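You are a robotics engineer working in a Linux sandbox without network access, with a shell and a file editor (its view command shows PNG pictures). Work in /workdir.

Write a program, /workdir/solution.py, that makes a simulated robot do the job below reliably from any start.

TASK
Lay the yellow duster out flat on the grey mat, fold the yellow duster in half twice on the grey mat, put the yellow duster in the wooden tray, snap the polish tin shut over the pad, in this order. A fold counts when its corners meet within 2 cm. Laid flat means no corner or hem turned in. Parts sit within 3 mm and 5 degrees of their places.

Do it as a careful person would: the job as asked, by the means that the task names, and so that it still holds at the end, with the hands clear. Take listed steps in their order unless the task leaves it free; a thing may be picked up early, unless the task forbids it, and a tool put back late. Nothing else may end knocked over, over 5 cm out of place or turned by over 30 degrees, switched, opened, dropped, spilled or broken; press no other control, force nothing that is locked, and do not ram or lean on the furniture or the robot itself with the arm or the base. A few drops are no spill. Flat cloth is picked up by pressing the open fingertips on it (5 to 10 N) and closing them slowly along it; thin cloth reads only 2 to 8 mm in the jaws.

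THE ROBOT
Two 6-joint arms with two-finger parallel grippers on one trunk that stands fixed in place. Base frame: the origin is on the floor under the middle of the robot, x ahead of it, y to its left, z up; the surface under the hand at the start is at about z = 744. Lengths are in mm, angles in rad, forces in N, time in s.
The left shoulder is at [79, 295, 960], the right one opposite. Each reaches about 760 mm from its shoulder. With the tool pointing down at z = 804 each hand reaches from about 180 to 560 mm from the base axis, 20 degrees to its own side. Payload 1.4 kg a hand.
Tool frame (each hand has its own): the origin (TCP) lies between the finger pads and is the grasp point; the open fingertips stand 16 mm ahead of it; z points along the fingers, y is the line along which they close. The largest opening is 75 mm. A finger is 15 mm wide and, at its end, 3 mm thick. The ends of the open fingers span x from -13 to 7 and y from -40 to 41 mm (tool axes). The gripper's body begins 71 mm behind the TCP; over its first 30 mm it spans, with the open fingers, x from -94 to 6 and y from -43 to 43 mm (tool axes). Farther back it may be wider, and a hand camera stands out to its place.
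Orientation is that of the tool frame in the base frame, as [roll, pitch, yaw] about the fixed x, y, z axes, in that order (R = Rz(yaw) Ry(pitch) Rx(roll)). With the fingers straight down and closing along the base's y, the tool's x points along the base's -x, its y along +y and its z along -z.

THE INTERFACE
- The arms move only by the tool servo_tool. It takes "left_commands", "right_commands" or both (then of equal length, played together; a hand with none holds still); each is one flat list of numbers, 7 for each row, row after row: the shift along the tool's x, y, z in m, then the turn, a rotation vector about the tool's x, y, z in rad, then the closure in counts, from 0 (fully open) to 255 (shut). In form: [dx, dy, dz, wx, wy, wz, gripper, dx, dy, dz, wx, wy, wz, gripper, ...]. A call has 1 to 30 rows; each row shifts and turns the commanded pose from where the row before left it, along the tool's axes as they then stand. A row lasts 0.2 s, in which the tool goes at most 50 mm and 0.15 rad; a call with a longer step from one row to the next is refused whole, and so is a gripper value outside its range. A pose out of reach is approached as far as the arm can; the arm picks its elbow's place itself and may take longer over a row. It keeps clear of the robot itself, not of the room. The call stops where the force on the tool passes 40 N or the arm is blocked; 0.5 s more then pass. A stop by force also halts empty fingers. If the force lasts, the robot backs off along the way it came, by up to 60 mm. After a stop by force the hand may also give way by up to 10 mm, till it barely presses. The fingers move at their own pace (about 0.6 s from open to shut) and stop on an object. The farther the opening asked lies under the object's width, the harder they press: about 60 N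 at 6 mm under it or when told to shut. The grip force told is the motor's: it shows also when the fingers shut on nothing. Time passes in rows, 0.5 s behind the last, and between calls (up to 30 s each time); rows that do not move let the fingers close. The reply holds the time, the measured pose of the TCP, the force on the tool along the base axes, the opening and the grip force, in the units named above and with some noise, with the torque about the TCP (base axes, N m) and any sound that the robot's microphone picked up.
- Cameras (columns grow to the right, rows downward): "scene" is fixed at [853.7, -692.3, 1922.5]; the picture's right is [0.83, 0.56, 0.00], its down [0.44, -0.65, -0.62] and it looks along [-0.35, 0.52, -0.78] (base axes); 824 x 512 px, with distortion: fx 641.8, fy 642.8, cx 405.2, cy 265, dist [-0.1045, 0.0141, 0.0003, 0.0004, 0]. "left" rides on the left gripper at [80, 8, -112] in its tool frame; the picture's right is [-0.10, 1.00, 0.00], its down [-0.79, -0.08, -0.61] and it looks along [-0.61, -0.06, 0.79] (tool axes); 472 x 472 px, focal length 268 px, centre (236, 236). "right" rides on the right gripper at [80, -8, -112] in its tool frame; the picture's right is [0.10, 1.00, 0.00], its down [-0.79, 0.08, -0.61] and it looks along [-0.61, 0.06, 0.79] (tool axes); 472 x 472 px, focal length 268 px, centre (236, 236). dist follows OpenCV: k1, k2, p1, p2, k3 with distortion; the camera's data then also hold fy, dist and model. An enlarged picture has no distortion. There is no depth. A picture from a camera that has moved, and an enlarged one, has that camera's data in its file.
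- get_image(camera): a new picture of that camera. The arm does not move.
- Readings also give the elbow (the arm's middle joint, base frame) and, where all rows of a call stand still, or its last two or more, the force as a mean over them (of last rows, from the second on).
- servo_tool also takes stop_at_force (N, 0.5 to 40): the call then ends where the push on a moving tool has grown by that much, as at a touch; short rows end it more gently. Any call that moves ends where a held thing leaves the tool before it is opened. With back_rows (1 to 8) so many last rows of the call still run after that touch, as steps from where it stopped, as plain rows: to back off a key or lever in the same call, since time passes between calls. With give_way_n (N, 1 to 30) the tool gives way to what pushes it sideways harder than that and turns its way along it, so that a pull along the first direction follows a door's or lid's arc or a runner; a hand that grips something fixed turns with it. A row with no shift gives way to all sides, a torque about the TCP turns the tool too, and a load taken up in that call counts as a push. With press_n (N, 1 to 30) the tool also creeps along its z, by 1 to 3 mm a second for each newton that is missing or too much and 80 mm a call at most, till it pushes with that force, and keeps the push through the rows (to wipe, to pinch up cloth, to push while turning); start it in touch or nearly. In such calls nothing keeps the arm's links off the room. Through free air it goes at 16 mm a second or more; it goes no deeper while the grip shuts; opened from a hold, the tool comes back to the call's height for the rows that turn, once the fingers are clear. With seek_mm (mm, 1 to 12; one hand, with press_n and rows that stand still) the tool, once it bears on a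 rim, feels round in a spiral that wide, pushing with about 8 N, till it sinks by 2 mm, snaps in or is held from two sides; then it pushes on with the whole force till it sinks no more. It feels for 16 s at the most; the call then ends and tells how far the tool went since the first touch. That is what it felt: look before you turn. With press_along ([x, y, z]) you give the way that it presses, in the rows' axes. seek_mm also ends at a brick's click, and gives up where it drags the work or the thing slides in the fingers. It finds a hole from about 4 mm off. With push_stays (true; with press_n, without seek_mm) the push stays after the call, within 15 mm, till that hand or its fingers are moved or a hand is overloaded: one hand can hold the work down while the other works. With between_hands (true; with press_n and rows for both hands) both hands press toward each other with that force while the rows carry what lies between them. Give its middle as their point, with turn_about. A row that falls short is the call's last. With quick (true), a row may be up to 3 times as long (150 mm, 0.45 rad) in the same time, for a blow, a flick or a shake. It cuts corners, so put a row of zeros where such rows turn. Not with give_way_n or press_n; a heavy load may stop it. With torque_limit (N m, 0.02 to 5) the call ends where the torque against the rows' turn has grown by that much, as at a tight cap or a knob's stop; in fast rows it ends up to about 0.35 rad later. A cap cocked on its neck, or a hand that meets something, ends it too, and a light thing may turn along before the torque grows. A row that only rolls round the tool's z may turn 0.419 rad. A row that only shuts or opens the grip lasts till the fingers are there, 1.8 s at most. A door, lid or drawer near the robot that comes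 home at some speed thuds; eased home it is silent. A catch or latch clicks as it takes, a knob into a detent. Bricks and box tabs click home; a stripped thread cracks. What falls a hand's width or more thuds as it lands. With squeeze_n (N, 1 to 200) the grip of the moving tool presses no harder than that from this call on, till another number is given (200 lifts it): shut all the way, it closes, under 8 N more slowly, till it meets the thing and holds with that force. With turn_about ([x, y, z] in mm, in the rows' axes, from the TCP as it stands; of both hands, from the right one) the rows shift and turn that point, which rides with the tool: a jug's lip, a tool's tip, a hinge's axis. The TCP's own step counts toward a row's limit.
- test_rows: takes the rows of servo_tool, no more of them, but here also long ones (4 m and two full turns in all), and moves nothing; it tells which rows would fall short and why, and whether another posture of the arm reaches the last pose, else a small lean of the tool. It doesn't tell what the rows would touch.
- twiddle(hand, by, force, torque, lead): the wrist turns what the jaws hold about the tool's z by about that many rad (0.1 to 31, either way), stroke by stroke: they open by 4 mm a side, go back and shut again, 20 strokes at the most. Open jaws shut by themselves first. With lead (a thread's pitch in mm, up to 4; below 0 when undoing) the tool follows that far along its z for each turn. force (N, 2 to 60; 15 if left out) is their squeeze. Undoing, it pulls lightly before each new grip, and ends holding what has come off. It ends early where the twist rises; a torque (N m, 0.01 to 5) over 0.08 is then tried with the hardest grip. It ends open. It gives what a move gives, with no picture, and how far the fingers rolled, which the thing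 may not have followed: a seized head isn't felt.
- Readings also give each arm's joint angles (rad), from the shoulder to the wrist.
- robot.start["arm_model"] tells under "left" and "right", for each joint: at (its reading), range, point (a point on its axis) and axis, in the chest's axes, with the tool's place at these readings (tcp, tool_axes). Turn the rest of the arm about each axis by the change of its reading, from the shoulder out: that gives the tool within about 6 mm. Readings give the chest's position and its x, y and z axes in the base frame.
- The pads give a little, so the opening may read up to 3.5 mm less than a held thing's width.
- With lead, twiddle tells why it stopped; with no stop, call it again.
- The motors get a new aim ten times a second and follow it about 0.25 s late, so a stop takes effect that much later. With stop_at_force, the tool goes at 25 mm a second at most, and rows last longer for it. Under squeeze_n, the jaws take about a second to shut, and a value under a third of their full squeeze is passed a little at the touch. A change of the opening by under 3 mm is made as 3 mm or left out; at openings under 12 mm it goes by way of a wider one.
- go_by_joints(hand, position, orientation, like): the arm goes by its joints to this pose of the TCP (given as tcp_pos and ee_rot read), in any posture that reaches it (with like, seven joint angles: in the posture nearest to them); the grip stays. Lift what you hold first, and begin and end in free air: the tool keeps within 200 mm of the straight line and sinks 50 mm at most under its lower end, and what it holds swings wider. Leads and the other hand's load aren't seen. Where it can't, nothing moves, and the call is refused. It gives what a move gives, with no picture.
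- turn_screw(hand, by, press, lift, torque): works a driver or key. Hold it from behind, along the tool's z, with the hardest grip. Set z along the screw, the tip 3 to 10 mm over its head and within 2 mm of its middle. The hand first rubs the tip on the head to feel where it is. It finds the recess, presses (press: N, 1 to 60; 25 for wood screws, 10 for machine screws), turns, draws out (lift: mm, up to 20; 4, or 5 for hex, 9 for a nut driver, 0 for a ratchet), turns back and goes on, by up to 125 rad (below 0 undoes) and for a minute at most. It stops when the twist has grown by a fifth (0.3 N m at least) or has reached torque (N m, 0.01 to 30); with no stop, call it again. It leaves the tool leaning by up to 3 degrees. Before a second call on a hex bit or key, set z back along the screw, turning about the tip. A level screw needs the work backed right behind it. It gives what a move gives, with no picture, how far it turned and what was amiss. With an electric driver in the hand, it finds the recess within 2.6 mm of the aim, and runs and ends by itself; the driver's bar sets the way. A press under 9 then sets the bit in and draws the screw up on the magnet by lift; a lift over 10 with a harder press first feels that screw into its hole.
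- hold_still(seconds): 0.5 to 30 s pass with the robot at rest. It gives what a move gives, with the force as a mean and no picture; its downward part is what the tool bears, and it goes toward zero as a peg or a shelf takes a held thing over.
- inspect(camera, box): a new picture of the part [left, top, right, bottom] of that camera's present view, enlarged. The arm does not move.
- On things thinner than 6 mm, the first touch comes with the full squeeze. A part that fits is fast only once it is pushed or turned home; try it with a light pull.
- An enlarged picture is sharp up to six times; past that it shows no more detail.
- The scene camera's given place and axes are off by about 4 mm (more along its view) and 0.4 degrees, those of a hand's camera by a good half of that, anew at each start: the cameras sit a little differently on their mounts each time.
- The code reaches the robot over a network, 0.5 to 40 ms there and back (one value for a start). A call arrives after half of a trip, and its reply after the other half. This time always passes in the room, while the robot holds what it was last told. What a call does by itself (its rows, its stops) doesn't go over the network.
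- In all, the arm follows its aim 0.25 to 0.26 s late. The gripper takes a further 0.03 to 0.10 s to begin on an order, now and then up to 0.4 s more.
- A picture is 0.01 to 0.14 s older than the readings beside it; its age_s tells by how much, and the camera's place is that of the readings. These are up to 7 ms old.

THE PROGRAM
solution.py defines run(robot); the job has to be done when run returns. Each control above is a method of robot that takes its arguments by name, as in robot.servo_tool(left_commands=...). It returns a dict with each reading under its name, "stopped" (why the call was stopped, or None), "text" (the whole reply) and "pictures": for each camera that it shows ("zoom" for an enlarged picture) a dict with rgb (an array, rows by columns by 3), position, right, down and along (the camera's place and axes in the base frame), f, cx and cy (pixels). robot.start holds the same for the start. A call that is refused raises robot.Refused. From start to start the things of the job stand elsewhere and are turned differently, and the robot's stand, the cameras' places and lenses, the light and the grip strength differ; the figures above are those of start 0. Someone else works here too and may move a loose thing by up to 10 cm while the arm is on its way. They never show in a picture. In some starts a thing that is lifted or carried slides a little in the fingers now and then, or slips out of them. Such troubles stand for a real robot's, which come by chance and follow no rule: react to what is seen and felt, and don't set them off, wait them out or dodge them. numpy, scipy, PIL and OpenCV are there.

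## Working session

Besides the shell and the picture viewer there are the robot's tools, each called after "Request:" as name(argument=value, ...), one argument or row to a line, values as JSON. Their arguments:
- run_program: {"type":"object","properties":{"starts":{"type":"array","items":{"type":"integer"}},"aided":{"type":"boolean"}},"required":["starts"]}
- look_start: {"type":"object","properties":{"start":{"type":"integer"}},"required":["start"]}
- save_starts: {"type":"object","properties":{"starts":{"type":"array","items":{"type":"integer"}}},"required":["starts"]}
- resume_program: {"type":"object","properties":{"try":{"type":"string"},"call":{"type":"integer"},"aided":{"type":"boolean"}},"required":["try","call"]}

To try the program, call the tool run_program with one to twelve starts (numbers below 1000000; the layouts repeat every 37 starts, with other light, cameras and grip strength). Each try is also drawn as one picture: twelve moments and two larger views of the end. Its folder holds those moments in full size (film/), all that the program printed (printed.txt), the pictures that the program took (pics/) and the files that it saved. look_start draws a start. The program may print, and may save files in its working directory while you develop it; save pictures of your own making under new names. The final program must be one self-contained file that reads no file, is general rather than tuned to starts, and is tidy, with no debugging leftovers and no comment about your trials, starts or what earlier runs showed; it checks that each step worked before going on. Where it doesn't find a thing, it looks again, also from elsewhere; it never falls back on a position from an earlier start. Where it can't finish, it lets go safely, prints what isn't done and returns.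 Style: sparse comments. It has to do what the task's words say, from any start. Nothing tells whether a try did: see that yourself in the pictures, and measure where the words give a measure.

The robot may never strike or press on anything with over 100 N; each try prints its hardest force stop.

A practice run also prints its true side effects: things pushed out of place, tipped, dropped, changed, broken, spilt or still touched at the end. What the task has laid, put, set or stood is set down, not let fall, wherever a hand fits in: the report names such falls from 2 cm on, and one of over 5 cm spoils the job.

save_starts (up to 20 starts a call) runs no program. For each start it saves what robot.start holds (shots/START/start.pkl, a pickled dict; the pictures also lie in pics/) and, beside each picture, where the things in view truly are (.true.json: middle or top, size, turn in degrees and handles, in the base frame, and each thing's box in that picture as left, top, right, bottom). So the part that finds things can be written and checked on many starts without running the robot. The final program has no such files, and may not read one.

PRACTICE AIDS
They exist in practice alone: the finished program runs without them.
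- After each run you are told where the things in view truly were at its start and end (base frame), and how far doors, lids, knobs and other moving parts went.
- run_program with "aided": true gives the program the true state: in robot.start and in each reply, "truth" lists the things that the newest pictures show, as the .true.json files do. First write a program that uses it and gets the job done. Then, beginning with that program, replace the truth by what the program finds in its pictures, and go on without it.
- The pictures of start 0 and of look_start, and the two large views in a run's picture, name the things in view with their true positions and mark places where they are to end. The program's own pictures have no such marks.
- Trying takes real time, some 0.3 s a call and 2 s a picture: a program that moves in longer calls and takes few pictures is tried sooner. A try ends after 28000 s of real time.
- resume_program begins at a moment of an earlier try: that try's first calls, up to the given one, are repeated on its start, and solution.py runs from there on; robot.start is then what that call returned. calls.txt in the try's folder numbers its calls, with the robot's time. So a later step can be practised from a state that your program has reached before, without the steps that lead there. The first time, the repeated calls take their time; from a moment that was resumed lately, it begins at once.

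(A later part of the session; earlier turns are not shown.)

View /workdir/view/a.jpg

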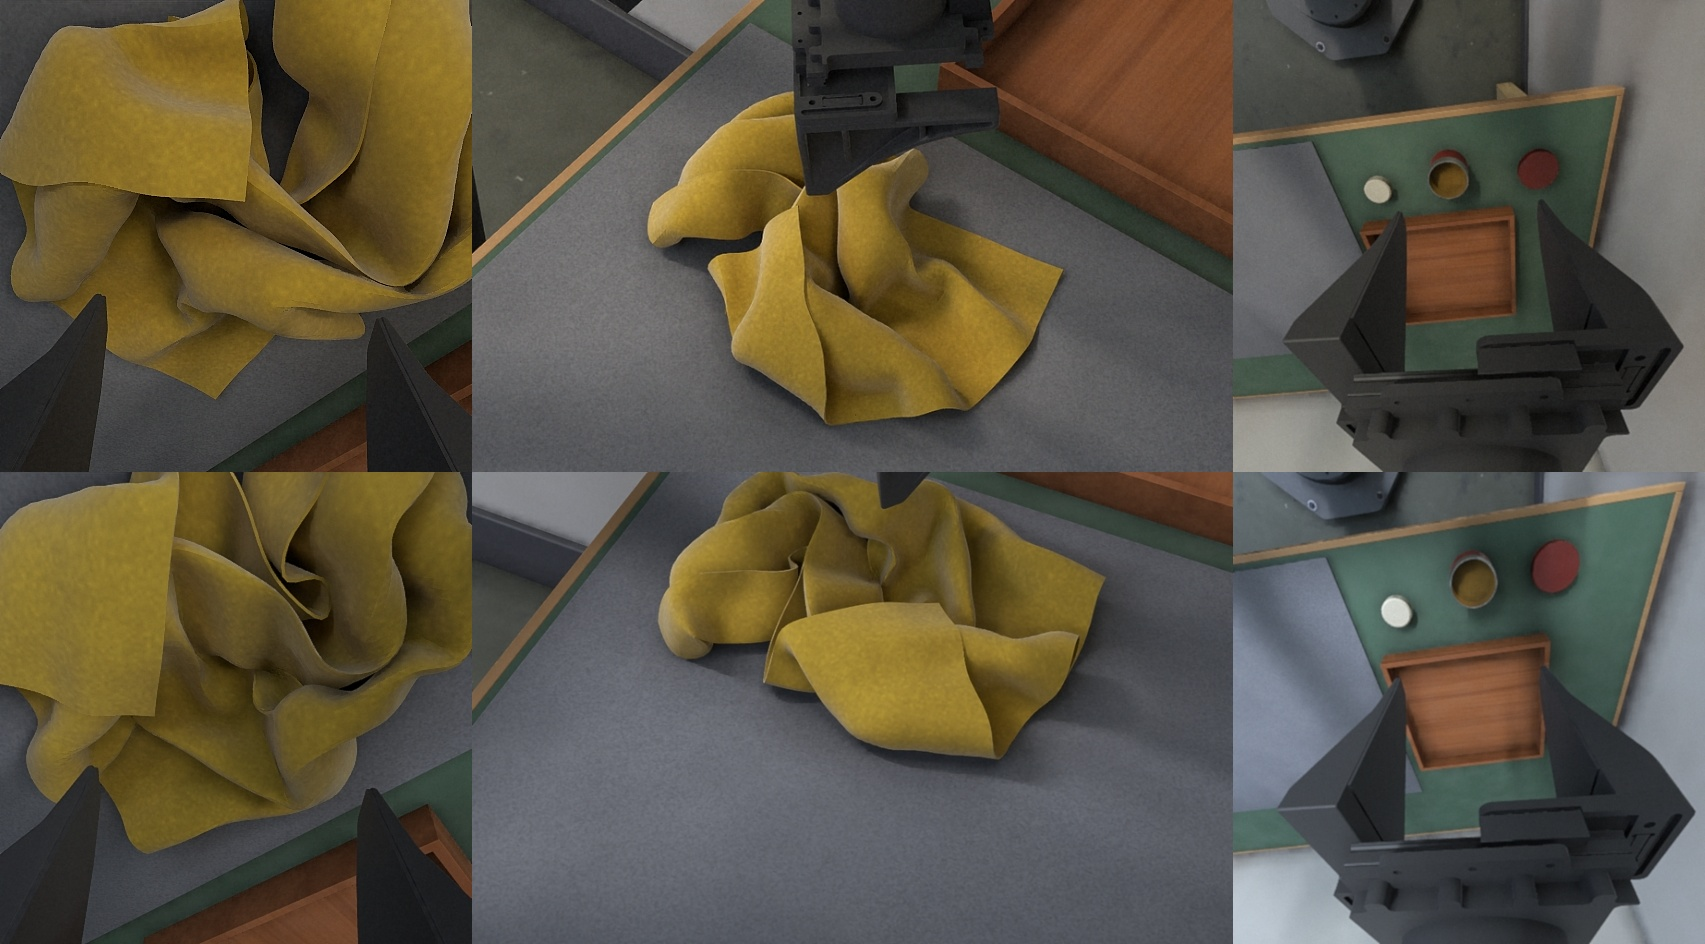

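```bash
cd /workdir; cat > dev/camerr.py <<'E'
import pickle,numpy as np,json,cv2
from scipy.spatial.transform import Rotation as Rot
from scipy.optimize import least_squares
np.set_printoptions(linewidth=200,suppress=True,precision=1)
def proj(p,X,w=np.zeros(3),t=np.zeros(3)):
    M=np.array([p['right'],p['down'],p['along']])@Rot.from_rotvec(w).as_matrix().T
    c=(X-p['position']-t)@M.T
    return c[:,:2]/c[:,2:]*p['f']+[p['cx'],p['cy']]
a=np.linspace(0,6.283,60)
for s in range(0,37,2):
    d=pickle.load(open(f'shots/{s}/start.pkl','rb'))
    for h in('left',):
        p=d['pictures'][h];T=json.load(open(f'shots/{s}/pics/000_{h}.true.json'))['things']
        obs=[]
        for x in T:
            if 'box' in x and 'foot_top_z' in x and x['name']!='wooden tray':
                r=x['size'][0]/2;c=x['centre']
                X=np.vstack([np.c_[c[0]+r*np.cos(a),c[1]+r*np.sin(a),a*0+z] for z in x['foot_top_z']])
                obs.append((X,np.array(x['box'])))
        if len(obs)<3: continue
        def f(v):
            o=[]
            for X,b in obs:
                u=proj(p,X,v[:3],v[3:]); o+=list(np.r_[u.min(0),u.max(0)][:2]+np.r_[u.min(0),u.max(0)][2:]-b[:2]-b[2:])
            return np.r_[np.array(o)/2,v[3:]/8]
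        r=least_squares(f,np.zeros(6))
        print(s,h,np.degrees(r.x[:3]),r.x[3:],r.fun[:-3],f(np.zeros(6))[:-3])
E
python3 dev/camerr.py
```

```text
0 left [2.2 0.9 1.2] [-0.7 -1.4  3.1] [-0.2  0.1  0.   0.   0.2 -0.1] [10.9 -5.  10.4 -4.9 14.5 -7.4]
2 left [ 2.2  1.2 -1.1] [-1.1 -2.3  2. ] [-0.2 -0.   0.   0.   0.2  0. ] [ 5.7 -5.7  4.3 -8.   8.7 -2.7]
4 left [ 1.3 -1.   0.7] [ 1.7  0.7 -5.4] [ 0.2 -0.2 -0.2 -0.1 -0.   0.2] [9.1 3.7 7.1 4.1 7.4 4.3]
6 left [-0.3  0.5 -0.5] [ 0.2  1.  -1.6] [ 0.1 -0.1 -0.   0.  -0.1  0.1] [-1.5 -2.7 -1.4 -3.1 -2.  -1.8]
8 left [ 0.4 -1.6 -2.3] [-0.5 -1.7 -0.7] [-0.2 -0.2  0.1  0.1  0.1  0.1] [-3.   8.1 -2.4  5.4 -4.  12.9]
10 left [ 3.5  3.2 -2.6] [ 24.7 -14.7  -0.5] [-1.   3.   0.6 -1.5  0.2 -1.3] [ 2.9 18.   7.9  3.9  7.5 18.7]
12 left [ 1.  -0.8 -1.6] [-2.3 -4.9  7.2] [-0.2 -0.  -0.1  0.1  0.2  0. ] [-1.3  5.8 -2.4  3.2  2.7 11.8]
14 left [-0.5 -1.3 -2.5] [-1.   1.1  1.7] [ 0.1 -0.1 -0.1  0.2  0.  -0.1] [-3.   7.5 -6.   6.3 -6.1 10.4]
16 left [0.1 0.4 1. ] [ 0.3  0.3 -0.9] [-0.1 -0.   0.  -0.   0.1  0.1] [ 3.2 -4.3  2.6 -2.1  2.7 -3.2]
18 left [-2.3 -2.5  2.1] [-5.4 -9.   4.2] [-0.5 -0.1 -0.1 -0.1  0.4  0.2] [-10.9   7.6 -12.3  11.7  -6.5   3.3]
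20 left [ 2.1 -1.2 -3.2] [-0.8 -2.9  0.2] [ 0.2 -0.1 -0.2 -0.4 -0.   0.5] [-2.3 14.5  2.1  1.6  5.3  9.1]
22 left [ 1.7 -1.2 -2.2] [-0.2 -0.7 -2. ] [-0.4 -0.3  0.2  0.1  0.1  0.2] [ 6.1  9.4  6.1  5.1  5.9 14. ]
24 left [ 1.2 -2.9 -1.9] [-1.2 -1.2 -0.4] [-0.1 -0.2  0.1  0.1  0.   0.1] [ 5.4 17.5  7.8 12.9  0.7 21.1]
26 left [ 2.   0.8 -3.4] [ 0.8  0.5 -3.4] [ 0.3 -0.2 -0.5  0.2  0.1  0. ] [ 4.5 -6.9  6.1 -1.7  5.5  4.7]
30 left [1.8 0.9 4.7] [-1.3 -3.   2.7] [-0.2 -0.1 -0.   0.3  0.1 -0.1] [ 13.4  -8.1  18.5 -13.9  25.9 -19.3]
32 left [ 2.1  1.  -1.2] [ 2.2  1.6 -2.3] [ 0.   0.1  0.1 -0.  -0.1 -0.1] [ 6.9 -4.8  7.2 -7.1  5.3 -0.6]
34 left [-2.  -0.1 -0.5] [-0.1  1.3 -1. ] [ 0.1 -0.4 -0.   0.2 -0.1  0.2] [ -9.6  -0.3  -8.6   0.9 -13.6  -0.1]
36 left [ 0.7 -1.3  1.3] [ 1.9 -4.  -3.6] [-0.4  0.3  0.3 -0.2  0.  -0.1] [1.6 8.4 4.7 8.3 0.4 6.1]
```

```bash
cd /workdir; cat > dev/base1.py <<'E'
import time, pickle
import numpy as np, cv2
from scipy.spatial.transform import Rotation as Rot
np.set_printoptions(linewidth=200,suppress=True,precision=1)
LOGF=open('log.txt','w')
def log(*a): print(*a,file=LOGF,flush=True)
def rotv(w): return cv2.Rodrigues(np.asarray(w,float))[0]
def rvec(R): return Rot.from_matrix(R).as_rotvec()
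def rx(a): return rotv([a,0,0])
def ry(a): return rotv([0,a,0])
def rz(a): return rotv([0,0,a])
def V(*a): return np.array(a,float)
def unit(v): return v/(np.linalg.norm(v)+1e-9)
def wrap(a): return (a+np.pi)%(2*np.pi)-np.pi
BASE={'left':V(60,300),'right':V(60,-300)}
TIP=V(0,0,16)
MAT=744
def tool(az,tilt=0,spin=0): return rz(az)@ry(np.pi-tilt)@rz(spin)
def azim(h,p): return np.arctan2(p[1]-BASE[h][1],p[0]-BASE[h][0])
def slack(h,tip,R):
    w=tip-R@(TIP+V(44,0,166.3))
    q1=azim(h,w); M=rz(-q1)@R
    phi=np.arctan2(M[0,2],M[2,2])%(2*np.pi); a=np.arcsin(-M[1,2]); b=np.arctan2(M[1,0],M[1,1])
    r=np.hypot(*(w[:2]-BASE[h]))-20-74*np.sin(phi); z=w[2]-960-74*np.cos(phi)
    d=np.hypot(r,z); l1,l2=264,252.2
    if d>l1+l2-4: return (l1+l2-4-d)/200
    e=np.arccos(np.clip((d*d-l1*l1-l2*l2)/(2*l1*l2),-1,1))
    q2=np.arctan2(r,z)-np.arctan2(l2*np.sin(e),l1+l2*np.cos(e)); q3=e+.2402; q4=phi-q2-q3
    return min((l1+l2-4-d)/200,2.06-q2,q2+1.536,3.054-q3,1.536-abs(q4),1.536-abs(a),2.06-abs(b),1.9-abs(q1))
def lean(h,tip,R,m=.04):
    ax=rz(azim(h,tip))@V(0,-1,0)
    for t in np.arange(0,1.7,.02):
        R2=rotv(ax*t)@R
        if slack(h,tip,R2)>m: return R2
    log('   UNREACHABLE',h,tip); return R
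class Bot:
    def __init__(s,robot):
        s.r=robot; s.last=robot.start; s.cmd={h:s.pose(h) for h in BASE}
        s.g={h:(0 if s.last[h+'_finger_gap']>40 else 255) for h in BASE}; s.log=[]; s.n=0; s.T=robot.start.get('truth')
    def pose(s,h):
        R=Rot.from_euler('xyz',s.last[h+'_ee_rot']).as_matrix()
        return np.array(s.last[h+'_tcp_pos'],float)+R@TIP,R
    def rec(s,name,r,t):
        s.n+=1
        if 'left_tcp_pos' in r: s.last=r
        if r.get('truth'): s.T=r['truth']
        s.log.append((name,{k:(v if k!='pictures' else {c:{a:b for a,b in p.items() if a!='rgb'} for c,p in v.items()}) for k,v in r.items()},s.last))
        extra=[l for l in r['text'].split('\n') if l and not l.startswith(('left_','right_','chest','time_s','left joints','right joints','taken')) and 'times; it' not in l]
        log(f'#{s.n} {name} wall {time.time()-t:.1f} t={r.get("time_s")}',*extra)
    def show(s,h):
        p,R=s.pose(h); cp,cR=s.cmd[h]
        log('   ',h,p,'err',p-cp,np.degrees(rvec(R@cR.T)),'tilt %.0f'%np.degrees(np.arccos(-R[2,2])),'F',s.last[h+'_contact_force'],'gap',s.last[h+'_finger_gap'],s.last[h+'_grasp_force'])
    def move(s,goals,step=40,turn=.13,n=1,tail=0,**kw):
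        """goals: hand -> list of (tip,R,grip) of equal length"""
        goals={h:(g if isinstance(g,list) else [g]) for h,g in goals.items()}
        cur={h:(*s.cmd[h],s.g[h]) for h in goals}; path={h:[cur[h]] for h in goals}
        for k in range(len(next(iter(goals.values())))):
            nxt={}; N=n
            for h in goals:
                p,R,g=goals[h][k]; cp,cR,cg=cur[h]
                p=cp if p is None else np.array(p,float); R=lean(h,p,cR if R is None else R,.04 if goals[h][k][0] is not None else -1); g=cg if g is None else g
                nxt[h]=(p,R,g); N=max(N,int(np.ceil(np.linalg.norm(p-cp)/step)),int(np.ceil(np.linalg.norm(rvec(cR.T@R))/turn)))
            for h in goals:
                (cp,cR,cg),(p,R,g)=cur[h],nxt[h]; w=rvec(cR.T@R)
                for i in range(1,N+1):
                    pi=cp+(p-cp)*i/N; Ri=cR@rotv(w*i/N)
                    path[h].append((pi,lean(h,pi,Ri,.02) if i<N else R,cg+(g-cg)*i/N))
            cur=nxt
        rows={h:[] for h in goals}
        for i in range(1,len(path[h])):
            m=1
            for h in goals:
                (p0,R0,_),(p1,R1,_)=path[h][i-1:i+1]
                m=max(m,int(np.ceil(np.linalg.norm(rvec(R0.T@R1))/(.44 if kw.get('quick') else .148))),int(np.ceil(np.linalg.norm(p1-R1@TIP-p0+R0@TIP)/(148 if kw.get('quick') else 49))))
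            for h in goals:
                (p0,R0,_),(p1,R1,g)=path[h][i-1:i+1]; w=rvec(R0.T@R1)/m; d=(p1-R1@TIP-p0+R0@TIP)/m
                for j in range(m): rows[h].append([*((R0@rotv(w*j)).T@d/1000),*w,g])
        for h in goals:
            rows[h]+=[[0]*6+[cur[h][2]]]*tail; s.cmd[h]=cur[h][:2]; s.g[h]=cur[h][2]
        N=len(rows[h])
        for i in range(0,N,30):
            t=time.time()
            r=s.r.servo_tool(**{h+'_commands':[float(v) for x in rows[h][i:i+30] for v in x] for h in rows},**kw)
            s.rec(f'servo {N} {kw}',r,t)
            if r['stopped']: break
        for h in goals:
            s.show(h)
            if r['stopped'] or 'out of reach' in r['text'] or 'press_n' in kw or np.linalg.norm(s.pose(h)[0]-s.cmd[h][0])>12: s.cmd[h]=s.pose(h)
        return r
    def img(s,c):
        t=time.time(); r=s.r.get_image(camera=c); s.rec('img '+c,r,t); return r['pictures'][c]
    def zoom(s,c,box):
        t=time.time(); r=s.r.inspect(camera=c,box=[int(v) for v in box]); s.rec('zoom '+c,r,t); return r['pictures']['zoom']
    def truth(s,name):
        return next((x for x in s.T if x['name']==name),None)
    def corners(s):
        d=s.truth('yellow duster'); log('   corners',d['own_corners'],'open',d['lies_open'],'top',d['top_z'],'mid',d['centre']); return np.array(d['own_corners']),np.array(d['centre'])
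    def save(s): pickle.dump(s.log,open('log.pkl','wb'))
def project(p,X):
    c=(np.atleast_2d(X)-p['position'])@np.array([p['right'],p['down'],p['along']]).T
    u=c[:,:2]/c[:,2:]
    if 'dist' in p:
        k=p['dist']; r2=(u**2).sum(1,keepdims=True); u=u*(1+k[0]*r2+k[1]*r2*r2)
    return u*[p['f'],p.get('fy',p['f'])]+[p['cx'],p['cy']]
def snap(b,name,c=None,half=260):
    s=b.r.start['pictures']['scene'] if 'scene' in b.r.start['pictures'] else b.img('scene')
    if c is None: b.img('scene'); c=b.corners()[1]
    u=project(s,c)[0]; r=half*s['f']/np.linalg.norm(c-s['position'])
    p=b.zoom('scene',[max(0,u[0]-r*1.6),max(0,u[1]-r),min(824,u[0]+r*1.6),min(512,u[1]+r)])
    cv2.imwrite(name+'.jpg',p['rgb'][:,:,::-1])
def hsnap(b,name,h): cv2.imwrite(name+'.jpg',b.img(h)['rgb'][:,:,::-1])
def pinch(b,h,p,az=None,opening=45,press=6,hover=40):
    az=azim(h,p) if az is None else az
    g=255*(1-opening/75); tip=V(p[0],p[1],MAT+2)
    R=lean(h,tip,tool(az,.1),.06)
    b.move({h:[(tip+V(0,0,hover+60),R,g),(tip+V(0,0,hover),R,g),(tip+V(0,0,6),R,g)]})
    R=b.cmd[h][1]
    b.move({h:(None,None,255)},n=5,press_n=press,press_along=[float(v) for v in R.T@V(0,0,-1)])
    b.g[h]=255
E
cat > dev/e2.py <<'E'
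def run(robot):
    b=Bot(robot)
    C,c=b.corners(); mat=np.array(b.truth('grey mat')['top'])
    near=mat[0]-238; left=mat[1]+248
    PARK={'left':(V(300,330,980),tool(0,.2),0),'right':(V(260,-420,980),tool(-.3,.2),0)}
    b.move({'left':PARK['left']})
    h='right'
    pinch(b,h,c,opening=40,hover=80)
    P=V(near+130,left-130,1180)
    b.move({h:[(V(c[0],c[1],1050),tool(azim(h,c),.6),255),(P,tool(azim(h,P),.9),255)]},tail=3)
    snap(b,'a_hang')
    C,c=b.corners(); k=np.argmin(C[:,2]); Ln=P[2]-C[k,2]; log('hang',Ln)
    P1=V(P[0],left-50,MAT+Ln+5); P2=P1+V(0,-170,-110)
    b.move({h:[(P1,None,255),(P2,tool(azim(h,P2),.6),255)]},step=30)
    snap(b,'b_trail'); C,c=b.corners()
    q=C[k]+unit(V(*(c-C[k])[:2],0))*18
    h='left'
    pinch(b,h,q)
    hsnap(b,'c_pinch',h)
    b.move({h:(q+V(0,0,80),None,255)})
    b.move({'right':[(None,None,0),PARK['right']]})
    P=V(near+130,left-130,1300)
    b.move({h:(P,tool(azim(h,P),1.2),255)},tail=4)
    snap(b,'d_hang'); hsnap(b,'e_hang',h); C,c=b.corners()
    Ln=P[2]-C[:,2].min(); log('hang',Ln)
    P1=V(near+130,left-330,MAT+Ln+5); P2=V(near+100,left-30,MAT+60)
    b.move({h:[(P1,tool(azim(h,P1),1.2),255),(P2,tool(azim(h,P2),.3),255)]},step=30)
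    snap(b,'f_kite'); C,c=b.corners()
    cand=[(k+1)%4,(k+3)%4]; j=min(cand,key=lambda i:C[i,0]-2*C[i,2])
    q=C[j]
    h='right'
    b.move({h:(V(near+100,left-300,1000),tool(0,.1),0)}); hsnap(b,'g_kite',h)
    pinch(b,h,q,hover=60)
    hsnap(b,'h_pinch',h)
    W=300
    yl=min(left-30,160); x=near+300
    b.move({h:(q+V(0,0,80),None,255)})
    b.move({'left':(V(x,yl,1160),tool(-.3,1.1),255),'right':(V(x,yl-W,1160),tool(.3,1.1),255)},tail=4)
    snap(b,'i_two')
    b.move({'left':(V(near+20,yl,775),tool(-.3,.4),255),'right':(V(near+20,yl-W,775),tool(.3,.4),255)},step=30)
    b.move({'left':[(None,None,0),PARK['left']],'right':[(None,None,0),PARK['right']]})
    snap(b,'j_flat'); b.corners()
    b.save()
E
cat dev/base1.py dev/e2.py > solution.py; cat > dev/mt.py <<'E'
import sys,glob,cv2,numpy as np,os
# mt.py out H cols files...
out,H,cols=sys.argv[1],int(sys.argv[2]),int(sys.argv[3]); fs=sys.argv[4:]
ims=[]
for f in fs:
    i=cv2.imread(f); i=cv2.resize(i,(int(i.shape[1]*H/i.shape[0]),H),interpolation=cv2.INTER_AREA)
    cv2.putText(i,f.replace('runs/','').replace('start','').replace('.jpg','').replace('.png',''),(3,14),0,.45,(255,255,255),1); ims.append(i)
rows=[np.hstack(ims[i:i+cols]) for i in range(0,len(ims),cols)]
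W=max(r.shape[1] for r in rows)
cv2.imwrite(out,np.vstack([np.pad(r,((0,0),(0,W-r.shape[1]),(0,0))) for r in rows]))
E
```

```text
(no output)
```

Request:
run_program(
  starts=[2,11,22,3],
  aided=true,
)

```text
start 2: the program ran to its end; ended at 50 s after 34 calls; force stops 0; side effects: none; picture: runs/006_start2/film.png
truly, at the start (base frame, mm): yellow duster middle [457.0, -2.0, 767.0], its own corners [[429.0, 36.0, 748.0], [360.0, -41.0, 756.0], [452.0, -18.0, 803.0], [579.0, 76.0, 747.0]], 26% lying open; grey mat top [545.0, -125.0, 744.0], turned -90.0 degrees; wooden tray top [560.0, 270.0, 746.0], turned -90.0 degrees; polish tin middle [365.0, 301.0, 763.0], turned 13.0 degrees; round pad middle [383.0, 193.0, 748.0], turned -48.0 degrees; polish tin lid middle [382.0, 429.0, 746.0], turned 132.0 degrees; wooden tray middle [560.0, 270.0, 755.0], turned -90.0 degrees
truly, at the end (base frame, mm): yellow duster middle [458.0, -91.0, 760.0], its own corners [[500.0, -5.0, 781.0], [477.0, 65.0, 745.0], [469.0, -179.0, 745.0], [523.0, -85.0, 745.0]], 21% lying open; grey mat top [545.0, -125.0, 744.0], turned -90.0 degrees; wooden tray top [560.0, 270.0, 746.0], turned -90.0 degrees; polish tin middle [365.0, 301.0, 763.0], turned 13.0 degrees; round pad middle [383.0, 193.0, 748.0], turned -48.0 degrees; polish tin lid middle [382.0, 429.0, 746.0], turned 132.0 degrees; chest cover board middle [395.0, -565.0, 757.0], turned -90.0 degrees; left chest side middle [545.0, -505.0, 813.0], turned -90.0 degrees; wooden tray middle [560.0, 270.0, 755.0], turned -90.0 degrees; chest partition middle [545.0, -565.0, 796.0], turned -90.0 degrees; right chest side middle [545.0, -625.0, 813.0], turned -90.0 degrees; board holder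 middle [570.0, -565.0, 751.0], turned -90.0 degrees; chest backboard middle [626.0, -565.0, 789.0], turned -90.0 degrees

start 11: the program ran to its end; ended at 55 s after 34 calls; force stops 0; side effects: none; picture: runs/006_start11/film.png
truly, at the start (base frame, mm): yellow duster middle [444.0, 9.0, 766.0], its own corners [[390.0, 36.0, 745.0], [386.0, -88.0, 756.0], [537.0, -45.0, 748.0], [502.0, 141.0, 751.0]], 30% lying open; grey mat top [495.0, -125.0, 744.0], turned -90.0 degrees; wooden tray top [510.0, 270.0, 746.0], turned -90.0 degrees; polish tin middle [335.0, 248.0, 763.0], turned -85.0 degrees; round pad middle [345.0, 169.0, 748.0], turned -10.0 degrees; polish tin lid middle [300.0, 336.0, 746.0], turned 73.0 degrees; wooden tray middle [510.0, 270.0, 755.0], turned -90.0 degrees
truly, at the end (base frame, mm): yellow duster middle [321.0, -225.0, 757.0], its own corners [[245.0, -164.0, 777.0], [223.0, -142.0, 687.0], [331.0, -161.0, 747.0], [523.0, -232.0, 763.0]], 24% lying open; grey mat top [495.0, -125.0, 744.0], turned -90.0 degrees; wooden tray top [510.0, 270.0, 746.0], turned -90.0 degrees; polish tin middle [335.0, 248.0, 763.0], turned -85.0 degrees; round pad middle [345.0, 169.0, 748.0], turned -10.0 degrees; polish tin lid middle [300.0, 336.0, 746.0], turned 73.0 degrees; chest cover board middle [345.0, -565.0, 757.0], turned -90.0 degrees; left chest side middle [495.0, -505.0, 813.0], turned -90.0 degrees; wooden tray middle [510.0, 270.0, 755.0], turned -90.0 degrees; chest partition middle [495.0, -565.0, 796.0], turned -90.0 degrees; board holder middle [520.0, -565.0, 751.0], turned -90.0 degrees; chest backboard middle [576.0, -565.0, 789.0], turned -90.0 degrees

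start 22: the program ran to its end; ended at 48 s after 34 calls; force stops 0; side effects: none; picture: runs/006_start22/film.png
truly, at the start (base frame, mm): yellow duster middle [405.0, 46.0, 766.0], its own corners [[365.0, 88.0, 745.0], [310.0, -8.0, 748.0], [454.0, 45.0, 778.0], [524.0, 104.0, 745.0]], 25% lying open; grey mat top [495.0, -75.0, 744.0], turned -90.0 degrees; wooden tray top [510.0, 320.0, 746.0], turned -90.0 degrees; polish tin middle [299.0, 344.0, 763.0], turned -150.0 degrees; round pad middle [328.0, 240.0, 748.0], turned -9.0 degrees; polish tin lid middle [304.0, 447.0, 746.0], turned -121.0 degrees; wooden tray middle [510.0, 320.0, 755.0], turned -90.0 degrees
truly, at the end (base frame, mm): yellow duster middle [384.0, 5.0, 768.0], its own corners [[340.0, 146.0, 745.0], [353.0, 86.0, 745.0], [406.0, -137.0, 751.0], [417.0, 130.0, 747.0]], 20% lying open; grey mat top [495.0, -75.0, 744.0], turned -90.0 degrees; wooden tray top [510.0, 320.0, 746.0], turned -90.0 degrees; polish tin middle [299.0, 344.0, 763.0], turned -150.0 degrees; round pad middle [328.0, 240.0, 748.0], turned -9.0 degrees; polish tin lid middle [304.0, 447.0, 746.0], turned -121.0 degrees; chest cover board middle [345.0, -515.0, 757.0], turned -90.0 degrees; left chest side middle [495.0, -455.0, 813.0], turned -90.0 degrees; wooden tray middle [510.0, 320.0, 755.0], turned -90.0 degrees; chest partition middle [495.0, -515.0, 796.0], turned -90.0 degrees; right chest side middle [495.0, -575.0, 813.0], turned -90.0 degrees; board holder middle [520.0, -515.0, 751.0], turned -90.0 degrees; chest backboard middle [576.0, -515.0, 789.0], turned -90.0 degrees

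start 3: the program ran to its end; ended at 51 s after 34 calls; force stops 0; side effects: none; picture: runs/006_start3/film.png
truly, at the start (base frame, mm): yellow duster middle [429.0, -57.0, 765.0], its own corners [[398.0, -18.0, 746.0], [331.0, -108.0, 746.0], [433.0, -54.0, 776.0], [549.0, -18.0, 746.0]], 25% lying open; grey mat top [495.0, -175.0, 744.0], turned -90.0 degrees; wooden tray top [510.0, 220.0, 746.0], turned -90.0 degrees; polish tin middle [269.0, 237.0, 763.0], turned -148.0 degrees; round pad middle [338.0, 120.0, 748.0], turned 163.0 degrees; polish tin lid middle [333.0, 366.0, 746.0], turned 95.0 degrees; wooden tray middle [510.0, 220.0, 755.0], turned -90.0 degrees
truly, at the end (base frame, mm): yellow duster middle [307.0, -249.0, 768.0], its own corners [[374.0, -197.0, 750.0], [408.0, -254.0, 748.0], [289.0, -262.0, 801.0], [388.0, -248.0, 756.0]], 16% lying open; grey mat top [495.0, -175.0, 744.0], turned -90.0 degrees; wooden tray top [510.0, 220.0, 746.0], turned -90.0 degrees; polish tin middle [269.0, 237.0, 763.0], turned -148.0 degrees; round pad middle [338.0, 120.0, 748.0], turned 163.0 degrees; polish tin lid middle [333.0, 366.0, 746.0], turned 95.0 degrees; chest cover board middle [345.0, -615.0, 757.0], turned -90.0 degrees; left chest side middle [495.0, -555.0, 813.0], turned -90.0 degrees; wooden tray middle [510.0, 220.0, 755.0], turned -90.0 degrees; chest partition middle [495.0, -615.0, 796.0], turned -90.0 degrees; right chest side middle [495.0, -675.0, 813.0], turned -90.0 degrees; board holder middle [520.0, -615.0, 751.0], turned -90.0 degrees; chest backboard middle [576.0, -615.0, 789.0], turned -90.0 degrees
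```

```bash
cd /workdir; cut -c1-210 runs/006_start2/log.txt | head -75; python3 dev/mt.py view/a.jpg 250 5 runs/006_start{2,11,22,3}/{a_hang,b_trail,d_hang,f_kite,i_two}.jpg
```

```text
   corners [[429.0, 36.0, 748.0], [360.0, -41.0, 756.0], [452.0, -18.0, 803.0], [579.0, 76.0, 747.0]] open 0.26 top 816.0 mid [457.0, -2.0, 767.0]
#1 servo 3 {} wall 0.8 t=1.2
    left [297.9 331.9 978.8] err [-2.1  1.9 -1.2] [0.4 0.3 0.6] tilt 11 F [1.3, 0.4, 0.7] gap 75.0 0.0
#2 servo 10 {} wall 4.0 t=3.7
    right [454.6  -1.5 755.3] err [-2.4  0.5  3.3] [-0.1 -0.3 -0.2] tilt 6 F [-2.0, -1.7, 2.0] gap 39.6 0.1
#3 servo 5 {'press_n': 6, 'press_along': [0.09983341664682835, 0.0, 0.9950041652780257]} wall 13.0 t=6.4
    right [455.2  -2.  749.1] err [-1.8 -0.  -2.9] [-0.3 -0.2  0.2] tilt 6 F [2.3, 1.1, 7.3] gap 2.2 50.6
#4 servo 15 {} wall 15.1 t=9.9
    right [ 439.5  -10.1 1176.2] err [ 2.5 -3.1 -3.8] [-0.   0.3 -0.4] tilt 51 F [-0.4, -0.3, -0.9] gap 2.2 50.0
#5 img scene wall 1.2 t=None
   corners [[511.0, 36.0, 1036.0], [463.0, 11.0, 955.0], [437.0, -20.0, 1170.0], [529.0, 23.0, 1094.0]] open 0.11 top 1212.0 mid [462.0, 3.0, 1109.0]
#6 zoom scene wall 1.2 t=None
   corners [[511.0, 36.0, 1036.0], [462.0, 10.0, 955.0], [437.0, -20.0, 1170.0], [529.0, 24.0, 1094.0]] open 0.11 top 1212.0 mid [462.0, 3.0, 1109.0]
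hang 225.0
#7 servo 15 {} wall 12.5 t=13.6
    right [436.5 -98.3 860.5] err [-0.5 -1.3 -3.5] [ 0.1 -0.  -0.1] tilt 34 F [0.8, 0.7, -0.3] gap 2.2 50.1
#8 img scene wall 1.4 t=None
   corners [[512.0, -3.0, 761.0], [481.0, 68.0, 745.0], [435.0, -108.0, 861.0], [518.0, -81.0, 762.0]] open 0.16 top 895.0 mid [454.0, -66.0, 803.0]
#9 zoom scene wall 1.2 t=None
   corners [[512.0, -3.0, 761.0], [481.0, 68.0, 745.0], [435.0, -108.0, 861.0], [517.0, -81.0, 761.0]] open 0.16 top 895.0 mid [454.0, -66.0, 803.0]
#10 servo 12 {} wall 9.3 t=16.6
    left [476.9  49.2 754.9] err [-0.5 -1.2  2.9] [ 0.  -0.1  0.1] tilt 6 F [0.4, 0.2, 1.0] gap 45.0 0.1
#11 servo 5 {'press_n': 6, 'press_along': [0.09983341664682835, 0.0, 0.9950041652780257]} wall 4.5 t=18.1
    left [476.3  48.8 750.9] err [-1.1 -1.6 -1.1] [ 0.  -0.1  0.1] tilt 6 F [-0.2, 0.3, 0.1] gap 0.0 38.6
#12 img left wall 0.8 t=None
#13 servo 2 {} wall 2.4 t=19.1
    left [478.7  49.3 822.3] err [ 1.3 -1.1 -2.7] [-0.  -0.   0.1] tilt 6 F [-1.0, 0.7, 0.0] gap 0.0 38.2
#14 servo 11 {} wall 6.4 t=22.2
    right [ 259.5 -419.2  976.4] err [-0.5  0.8 -3.6] [ 0.2  0.  -0.2] tilt 11 F [-0.9, -0.3, -0.2] gap 74.8 0.1
#15 servo 17 {} wall 2.7 t=26.1
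    left [ 438.8   -6.2 1294.4] err [ 1.8  0.8 -5.6] [ 0.   0.4 -0. ] tilt 75 F [0.7, 0.0, 1.1] gap 0.0 38.8
#16 img scene wall 1.5 t=None
   corners [[502.0, 0.0, 781.0], [482.0, 70.0, 745.0], [467.0, -172.0, 769.0], [523.0, -82.0, 745.0]] open 0.2 top 814.0 mid [456.0, -83.0, 767.0]
#17 zoom scene wall 0.9 t=None
#18 img left wall 0.8 t=None
   corners [[502.0, 0.0, 781.0], [482.0, 70.0, 745.0], [467.0, -172.0, 769.0], [523.0, -82.0, 745.0]] open 0.2 top 814.0 mid [456.0, -83.0, 767.0]
hang 555.0
#19 servo 27 {} wall 4.7 t=32.2
    left [407.2  90.4 801.4] err [ 0.2 -2.6 -2.6] [-0.4  0.1  0.1] tilt 17 F [-0.2, 0.5, 1.4] gap 0.0 38.9
#20 img scene wall 1.4 t=None
   corners [[502.0, 0.0, 781.0], [482.0, 70.0, 745.0], [467.0, -172.0, 769.0], [523.0, -82.0, 745.0]] open 0.2 top 814.0 mid [456.0, -83.0, 767.0]
#21 zoom scene wall 1.0 t=None
   corners [[502.0, 0.0, 781.0], [482.0, 70.0, 745.0], [467.0, -172.0, 769.0], [523.0, -82.0, 745.0]] open 0.2 top 814.0 mid [456.0, -83.0, 767.0]
#22 servo 8 {} wall 2.0 t=34.4
    right [ 405.8 -177.5  996.4] err [-1.2 -0.5 -3.6] [ 0.4 -0.  -0.2] tilt 7 F [-2.5, -1.3, -0.7] gap 74.8 0.1
#23 img right wall 0.8 t=None
#24 servo 8 {} wall 3.6 t=36.5
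    right [ 467.7 -172.3  751. ] err [ 0.7 -0.3 -1. ] [ 0.1 -0.2 -0.5] tilt 6 F [-1.5, -0.2, 4.8] gap 44.6 0.1
#25 servo 5 {'press_n': 6, 'press_along': [0.09983341664682835, 0.0, 0.9950041652780257]} wall 5.9 t=38.2
    right [ 466.4 -169.6  748.5] err [-0.6  2.4 -3.5] [ 0.9  0.4 -0.4] tilt 6 F [0.9, 2.7, 4.2] gap 0.0 38.4
#26 img right wall 1.1 t=None
#27 servo 3 {} wall 3.7 t=39.4
    right [ 467.8 -172.   843.4] err [ 0.8 -0.  -5.6] [-0.2  0.1 -0.1] tilt 6 F [-0.3, 1.3, -0.1] gap 0.0 38.7
#28 servo 15 {} wall 2.4 t=42.9
    left [ 607.1   91.4 1159.2] err [ 0.1 -1.6 -0.8] [-0.1 -0.2 -0.5] tilt 63 F [-1.8, 1.2, -1.5] gap 0.0 38.8
    right [ 607.2 -204.  1155.8] err [ 0.2  3.  -4.2] [-0.9  0.2 -0.1] tilt 63 F [1.5, -0.1, 1.1] gap 0.0 38.3
#29 img scene wall 1.1 t=None
   corners [[500.0, -5.0, 781.0], [477.0, 65.0, 745.0], [469.0, -179.0, 745.0], [523.0, -85.0, 745.0]] open 0.21 top 792.0 mid [458.0, -91.0, 760.0]
#30 zoom scene wall 0.8 t=None
#31 servo 16 {} wall 3.0 t=46.8
    left [328.2  95.4 775.2] err [1.2 2.4 0.2] [ 0.2 -0.1 -0.2] tilt 23 F [0.3, 0.0, 1.0] gap 0.0 38.9
    right [ 326.8 -209.3  772.7] err [-0.2 -2.3 -2.3] [-0.6 -0.1  0.5] tilt 23 F [-0.6, -0.1, 0.5] gap 0.0 38.4
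#32 servo 9 {} wall 2.1 t=49.8
    left [300.6 329.  977.2] err [ 0.6 -1.  -2.8] [ 0.2 -0.2  0.2] tilt 12 F [0.7, 0.2, -0.8] gap 74.4 0.0
    right [ 262.4 -419.9  980.6] err [2.4 0.1 0.6] [-0.8 -0.1  0. ] tilt 12 F [0.1, 0.4, -0.5] gap 75.0 0.1
#33 img scene wall 1.3 t=None
   corners [[500.0, -5.0, 781.0], [477.0, 65.0, 745.0], [469.0, -179.0, 745.0], [523.0, -85.0, 745.0]] open 0.21 top 792.0 mid [458.0, -91.0, 760.0]
#34 zoom scene wall 0.8 t=None
   corners [[500.0, -5.0, 781.0], [477.0, 65.0, 745.0], [469.0, -179.0, 745.0], [523.0, -85.0, 745.0]] open 0.21 top 792.0 mid [458.0, -91.0, 760.0]
```

View /workdir/view/a.jpg

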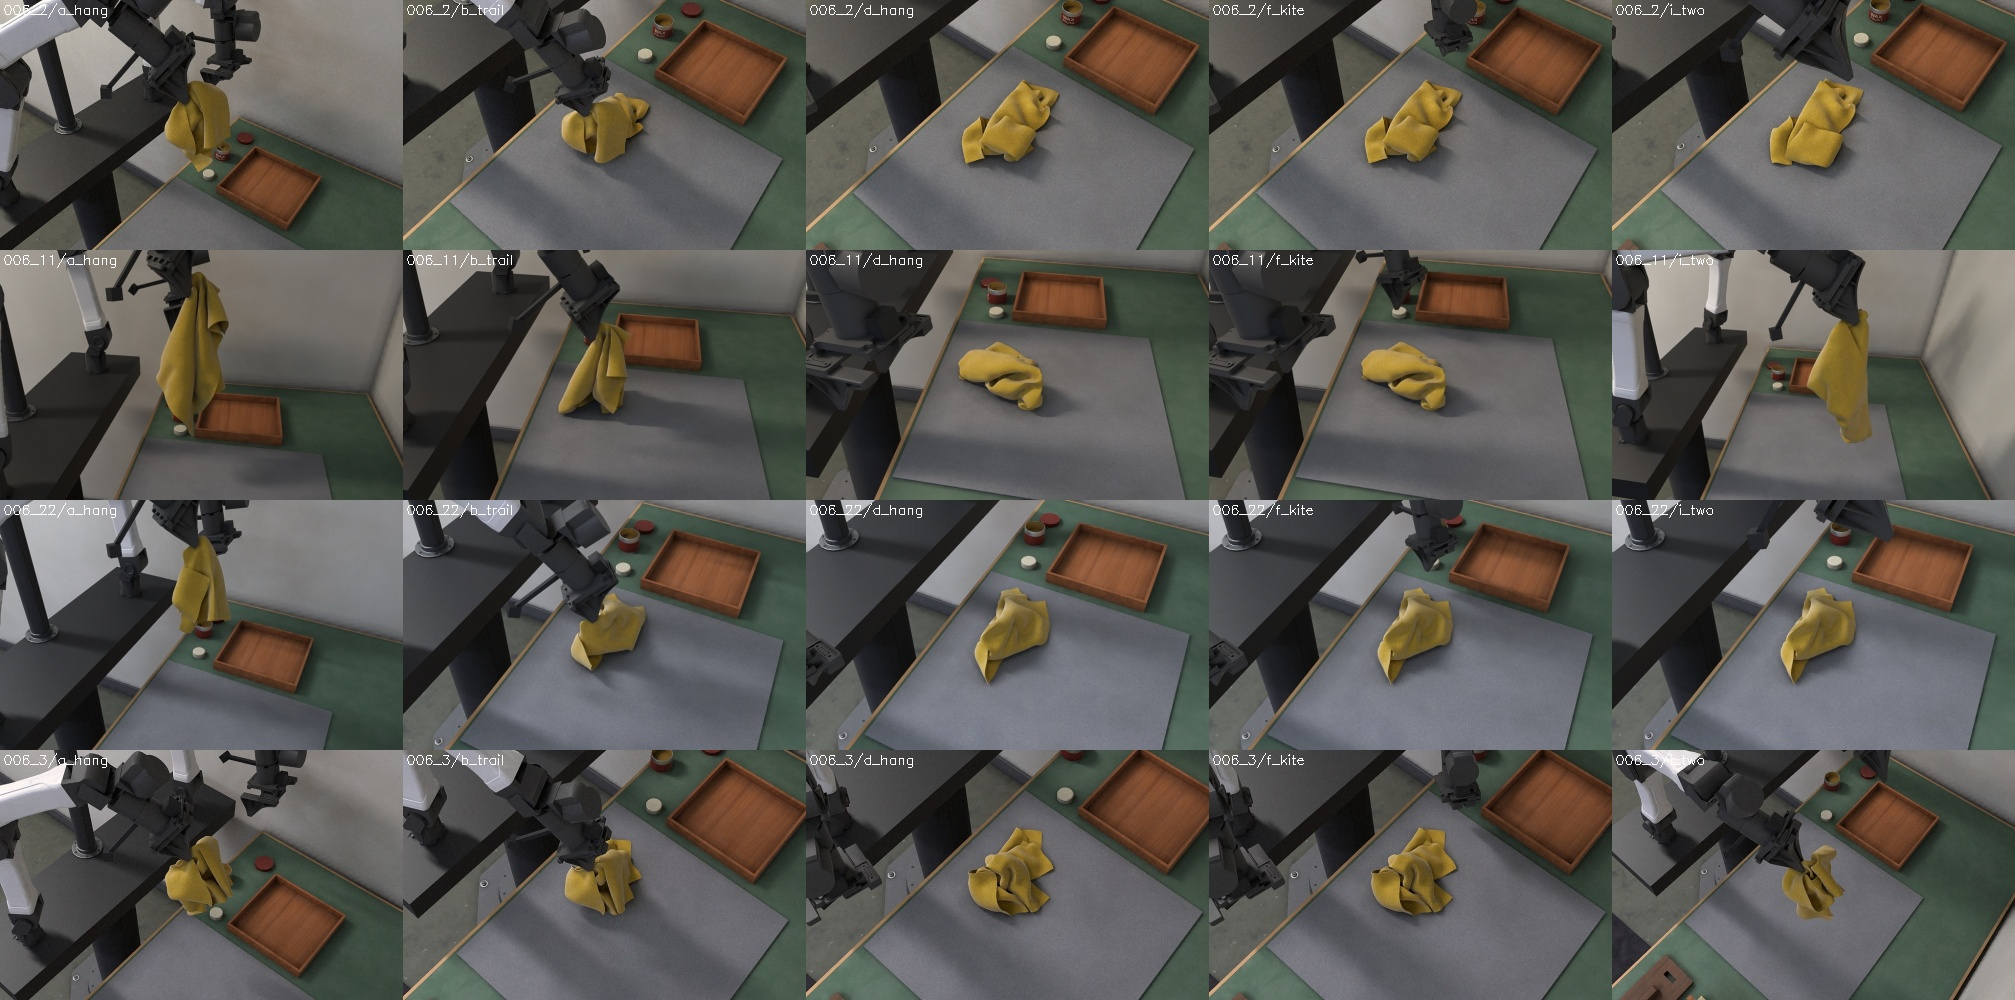

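```bash
cd /workdir; python3 - <<'E'
s=open('dev/base1.py').read()
i=s.index('def pinch')
s=s[:i]+'''def pinch(b,h,p,az=None,opening=45,press=6,hover=40,name=None):
    az=azim(h,p) if az is None else az
    g=255*(1-opening/75); tip=V(p[0],p[1],MAT+2)
    R=lean(h,tip,tool(az,.1),.06)
    b.move({h:[(tip+V(0,0,hover+60),R,g),(tip+V(0,0,hover),R,g),(tip+V(0,0,6),R,g)]})
    R=b.cmd[h][1]; al=[round(float(v),3) for v in R.T@V(0,0,-1)]
    b.move({h:(None,None,None)},n=5,press_n=press,press_along=al)
    if name: hsnap(b,name+'0',h)
    b.move({h:(None,None,255)},n=6,press_n=press,press_along=al)
    b.g[h]=255
    if name: hsnap(b,name+'1',h)
'''
s=s.replace("log('   corners',d['own_corners']","log('   corners',np.array(d['own_corners']).astype(int).tolist()")
open('dev/base1.py','w').write(s)
E
cat > dev/e2.py <<'E'
def run(robot):
    b=Bot(robot)
    C,c=b.corners(); mat=np.array(b.truth('grey mat')['top'])
    near=mat[0]-238; left=mat[1]+248
    PARK={'left':(V(300,330,980),tool(0,.2),0),'right':(V(260,-420,1000),tool(-.3,.2),0)}
    b.move({'right':PARK['right']})
    k=3;h='left'
    q=C[k]+unit(V(*(c-C[k])[:2],0))*18
    pinch(b,h,q,name='c_pinch')
    P=V(near+130,left-130,1320)
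    b.move({h:[(q+V(0,0,80),None,255),(q+V(-40,-60,300),None,255),(P,tool(azim(h,P),1.2),255)]},tail=4)
    snap(b,'d_hang',half=330); hsnap(b,'e_hang',h); C,c=b.corners()
    Ln=P[2]-C[:,2].min(); log('hang',Ln)
    P1=V(near+130,left-330,MAT+Ln+5); P2=V(near+100,left-30,MAT+60)
    b.move({h:[(P1,tool(azim(h,P1),1.2),255),(P2,tool(azim(h,P2),.3),255)]},step=30)
    snap(b,'f_kite'); C,c=b.corners()
    cand=[(k+1)%4,(k+3)%4]; j=min(cand,key=lambda i:C[i,0]-2*C[i,2])
    q=C[j]+unit(V(*(c-C[j])[:2],0))*12
    h='right'
    b.move({h:(V(near+100,left-300,1000),tool(0,.1),0)}); hsnap(b,'g_kite',h)
    pinch(b,h,q,hover=60,name='h_pinch')
    W=310
    yl=min(left-30,160); x=near+300
    b.move({h:(q+V(0,0,80),None,255)})
    b.move({'left':(V(x,yl,1160),tool(-.3,1.1),255),'right':(V(x,yl-W,1160),tool(.3,1.1),255)},tail=4)
    snap(b,'i_two',half=330)
    b.move({'left':(V(near+20,yl,775),tool(-.3,.4),255),'right':(V(near+20,yl-W,775),tool(.3,.4),255)},step=30)
    b.move({'left':[(None,None,0),PARK['left']],'right':[(None,None,0),PARK['right']]})
    snap(b,'j_flat'); b.corners()
    b.save()
E
cat dev/base1.py dev/e2.py > solution.py
```

```text
(no output)
```

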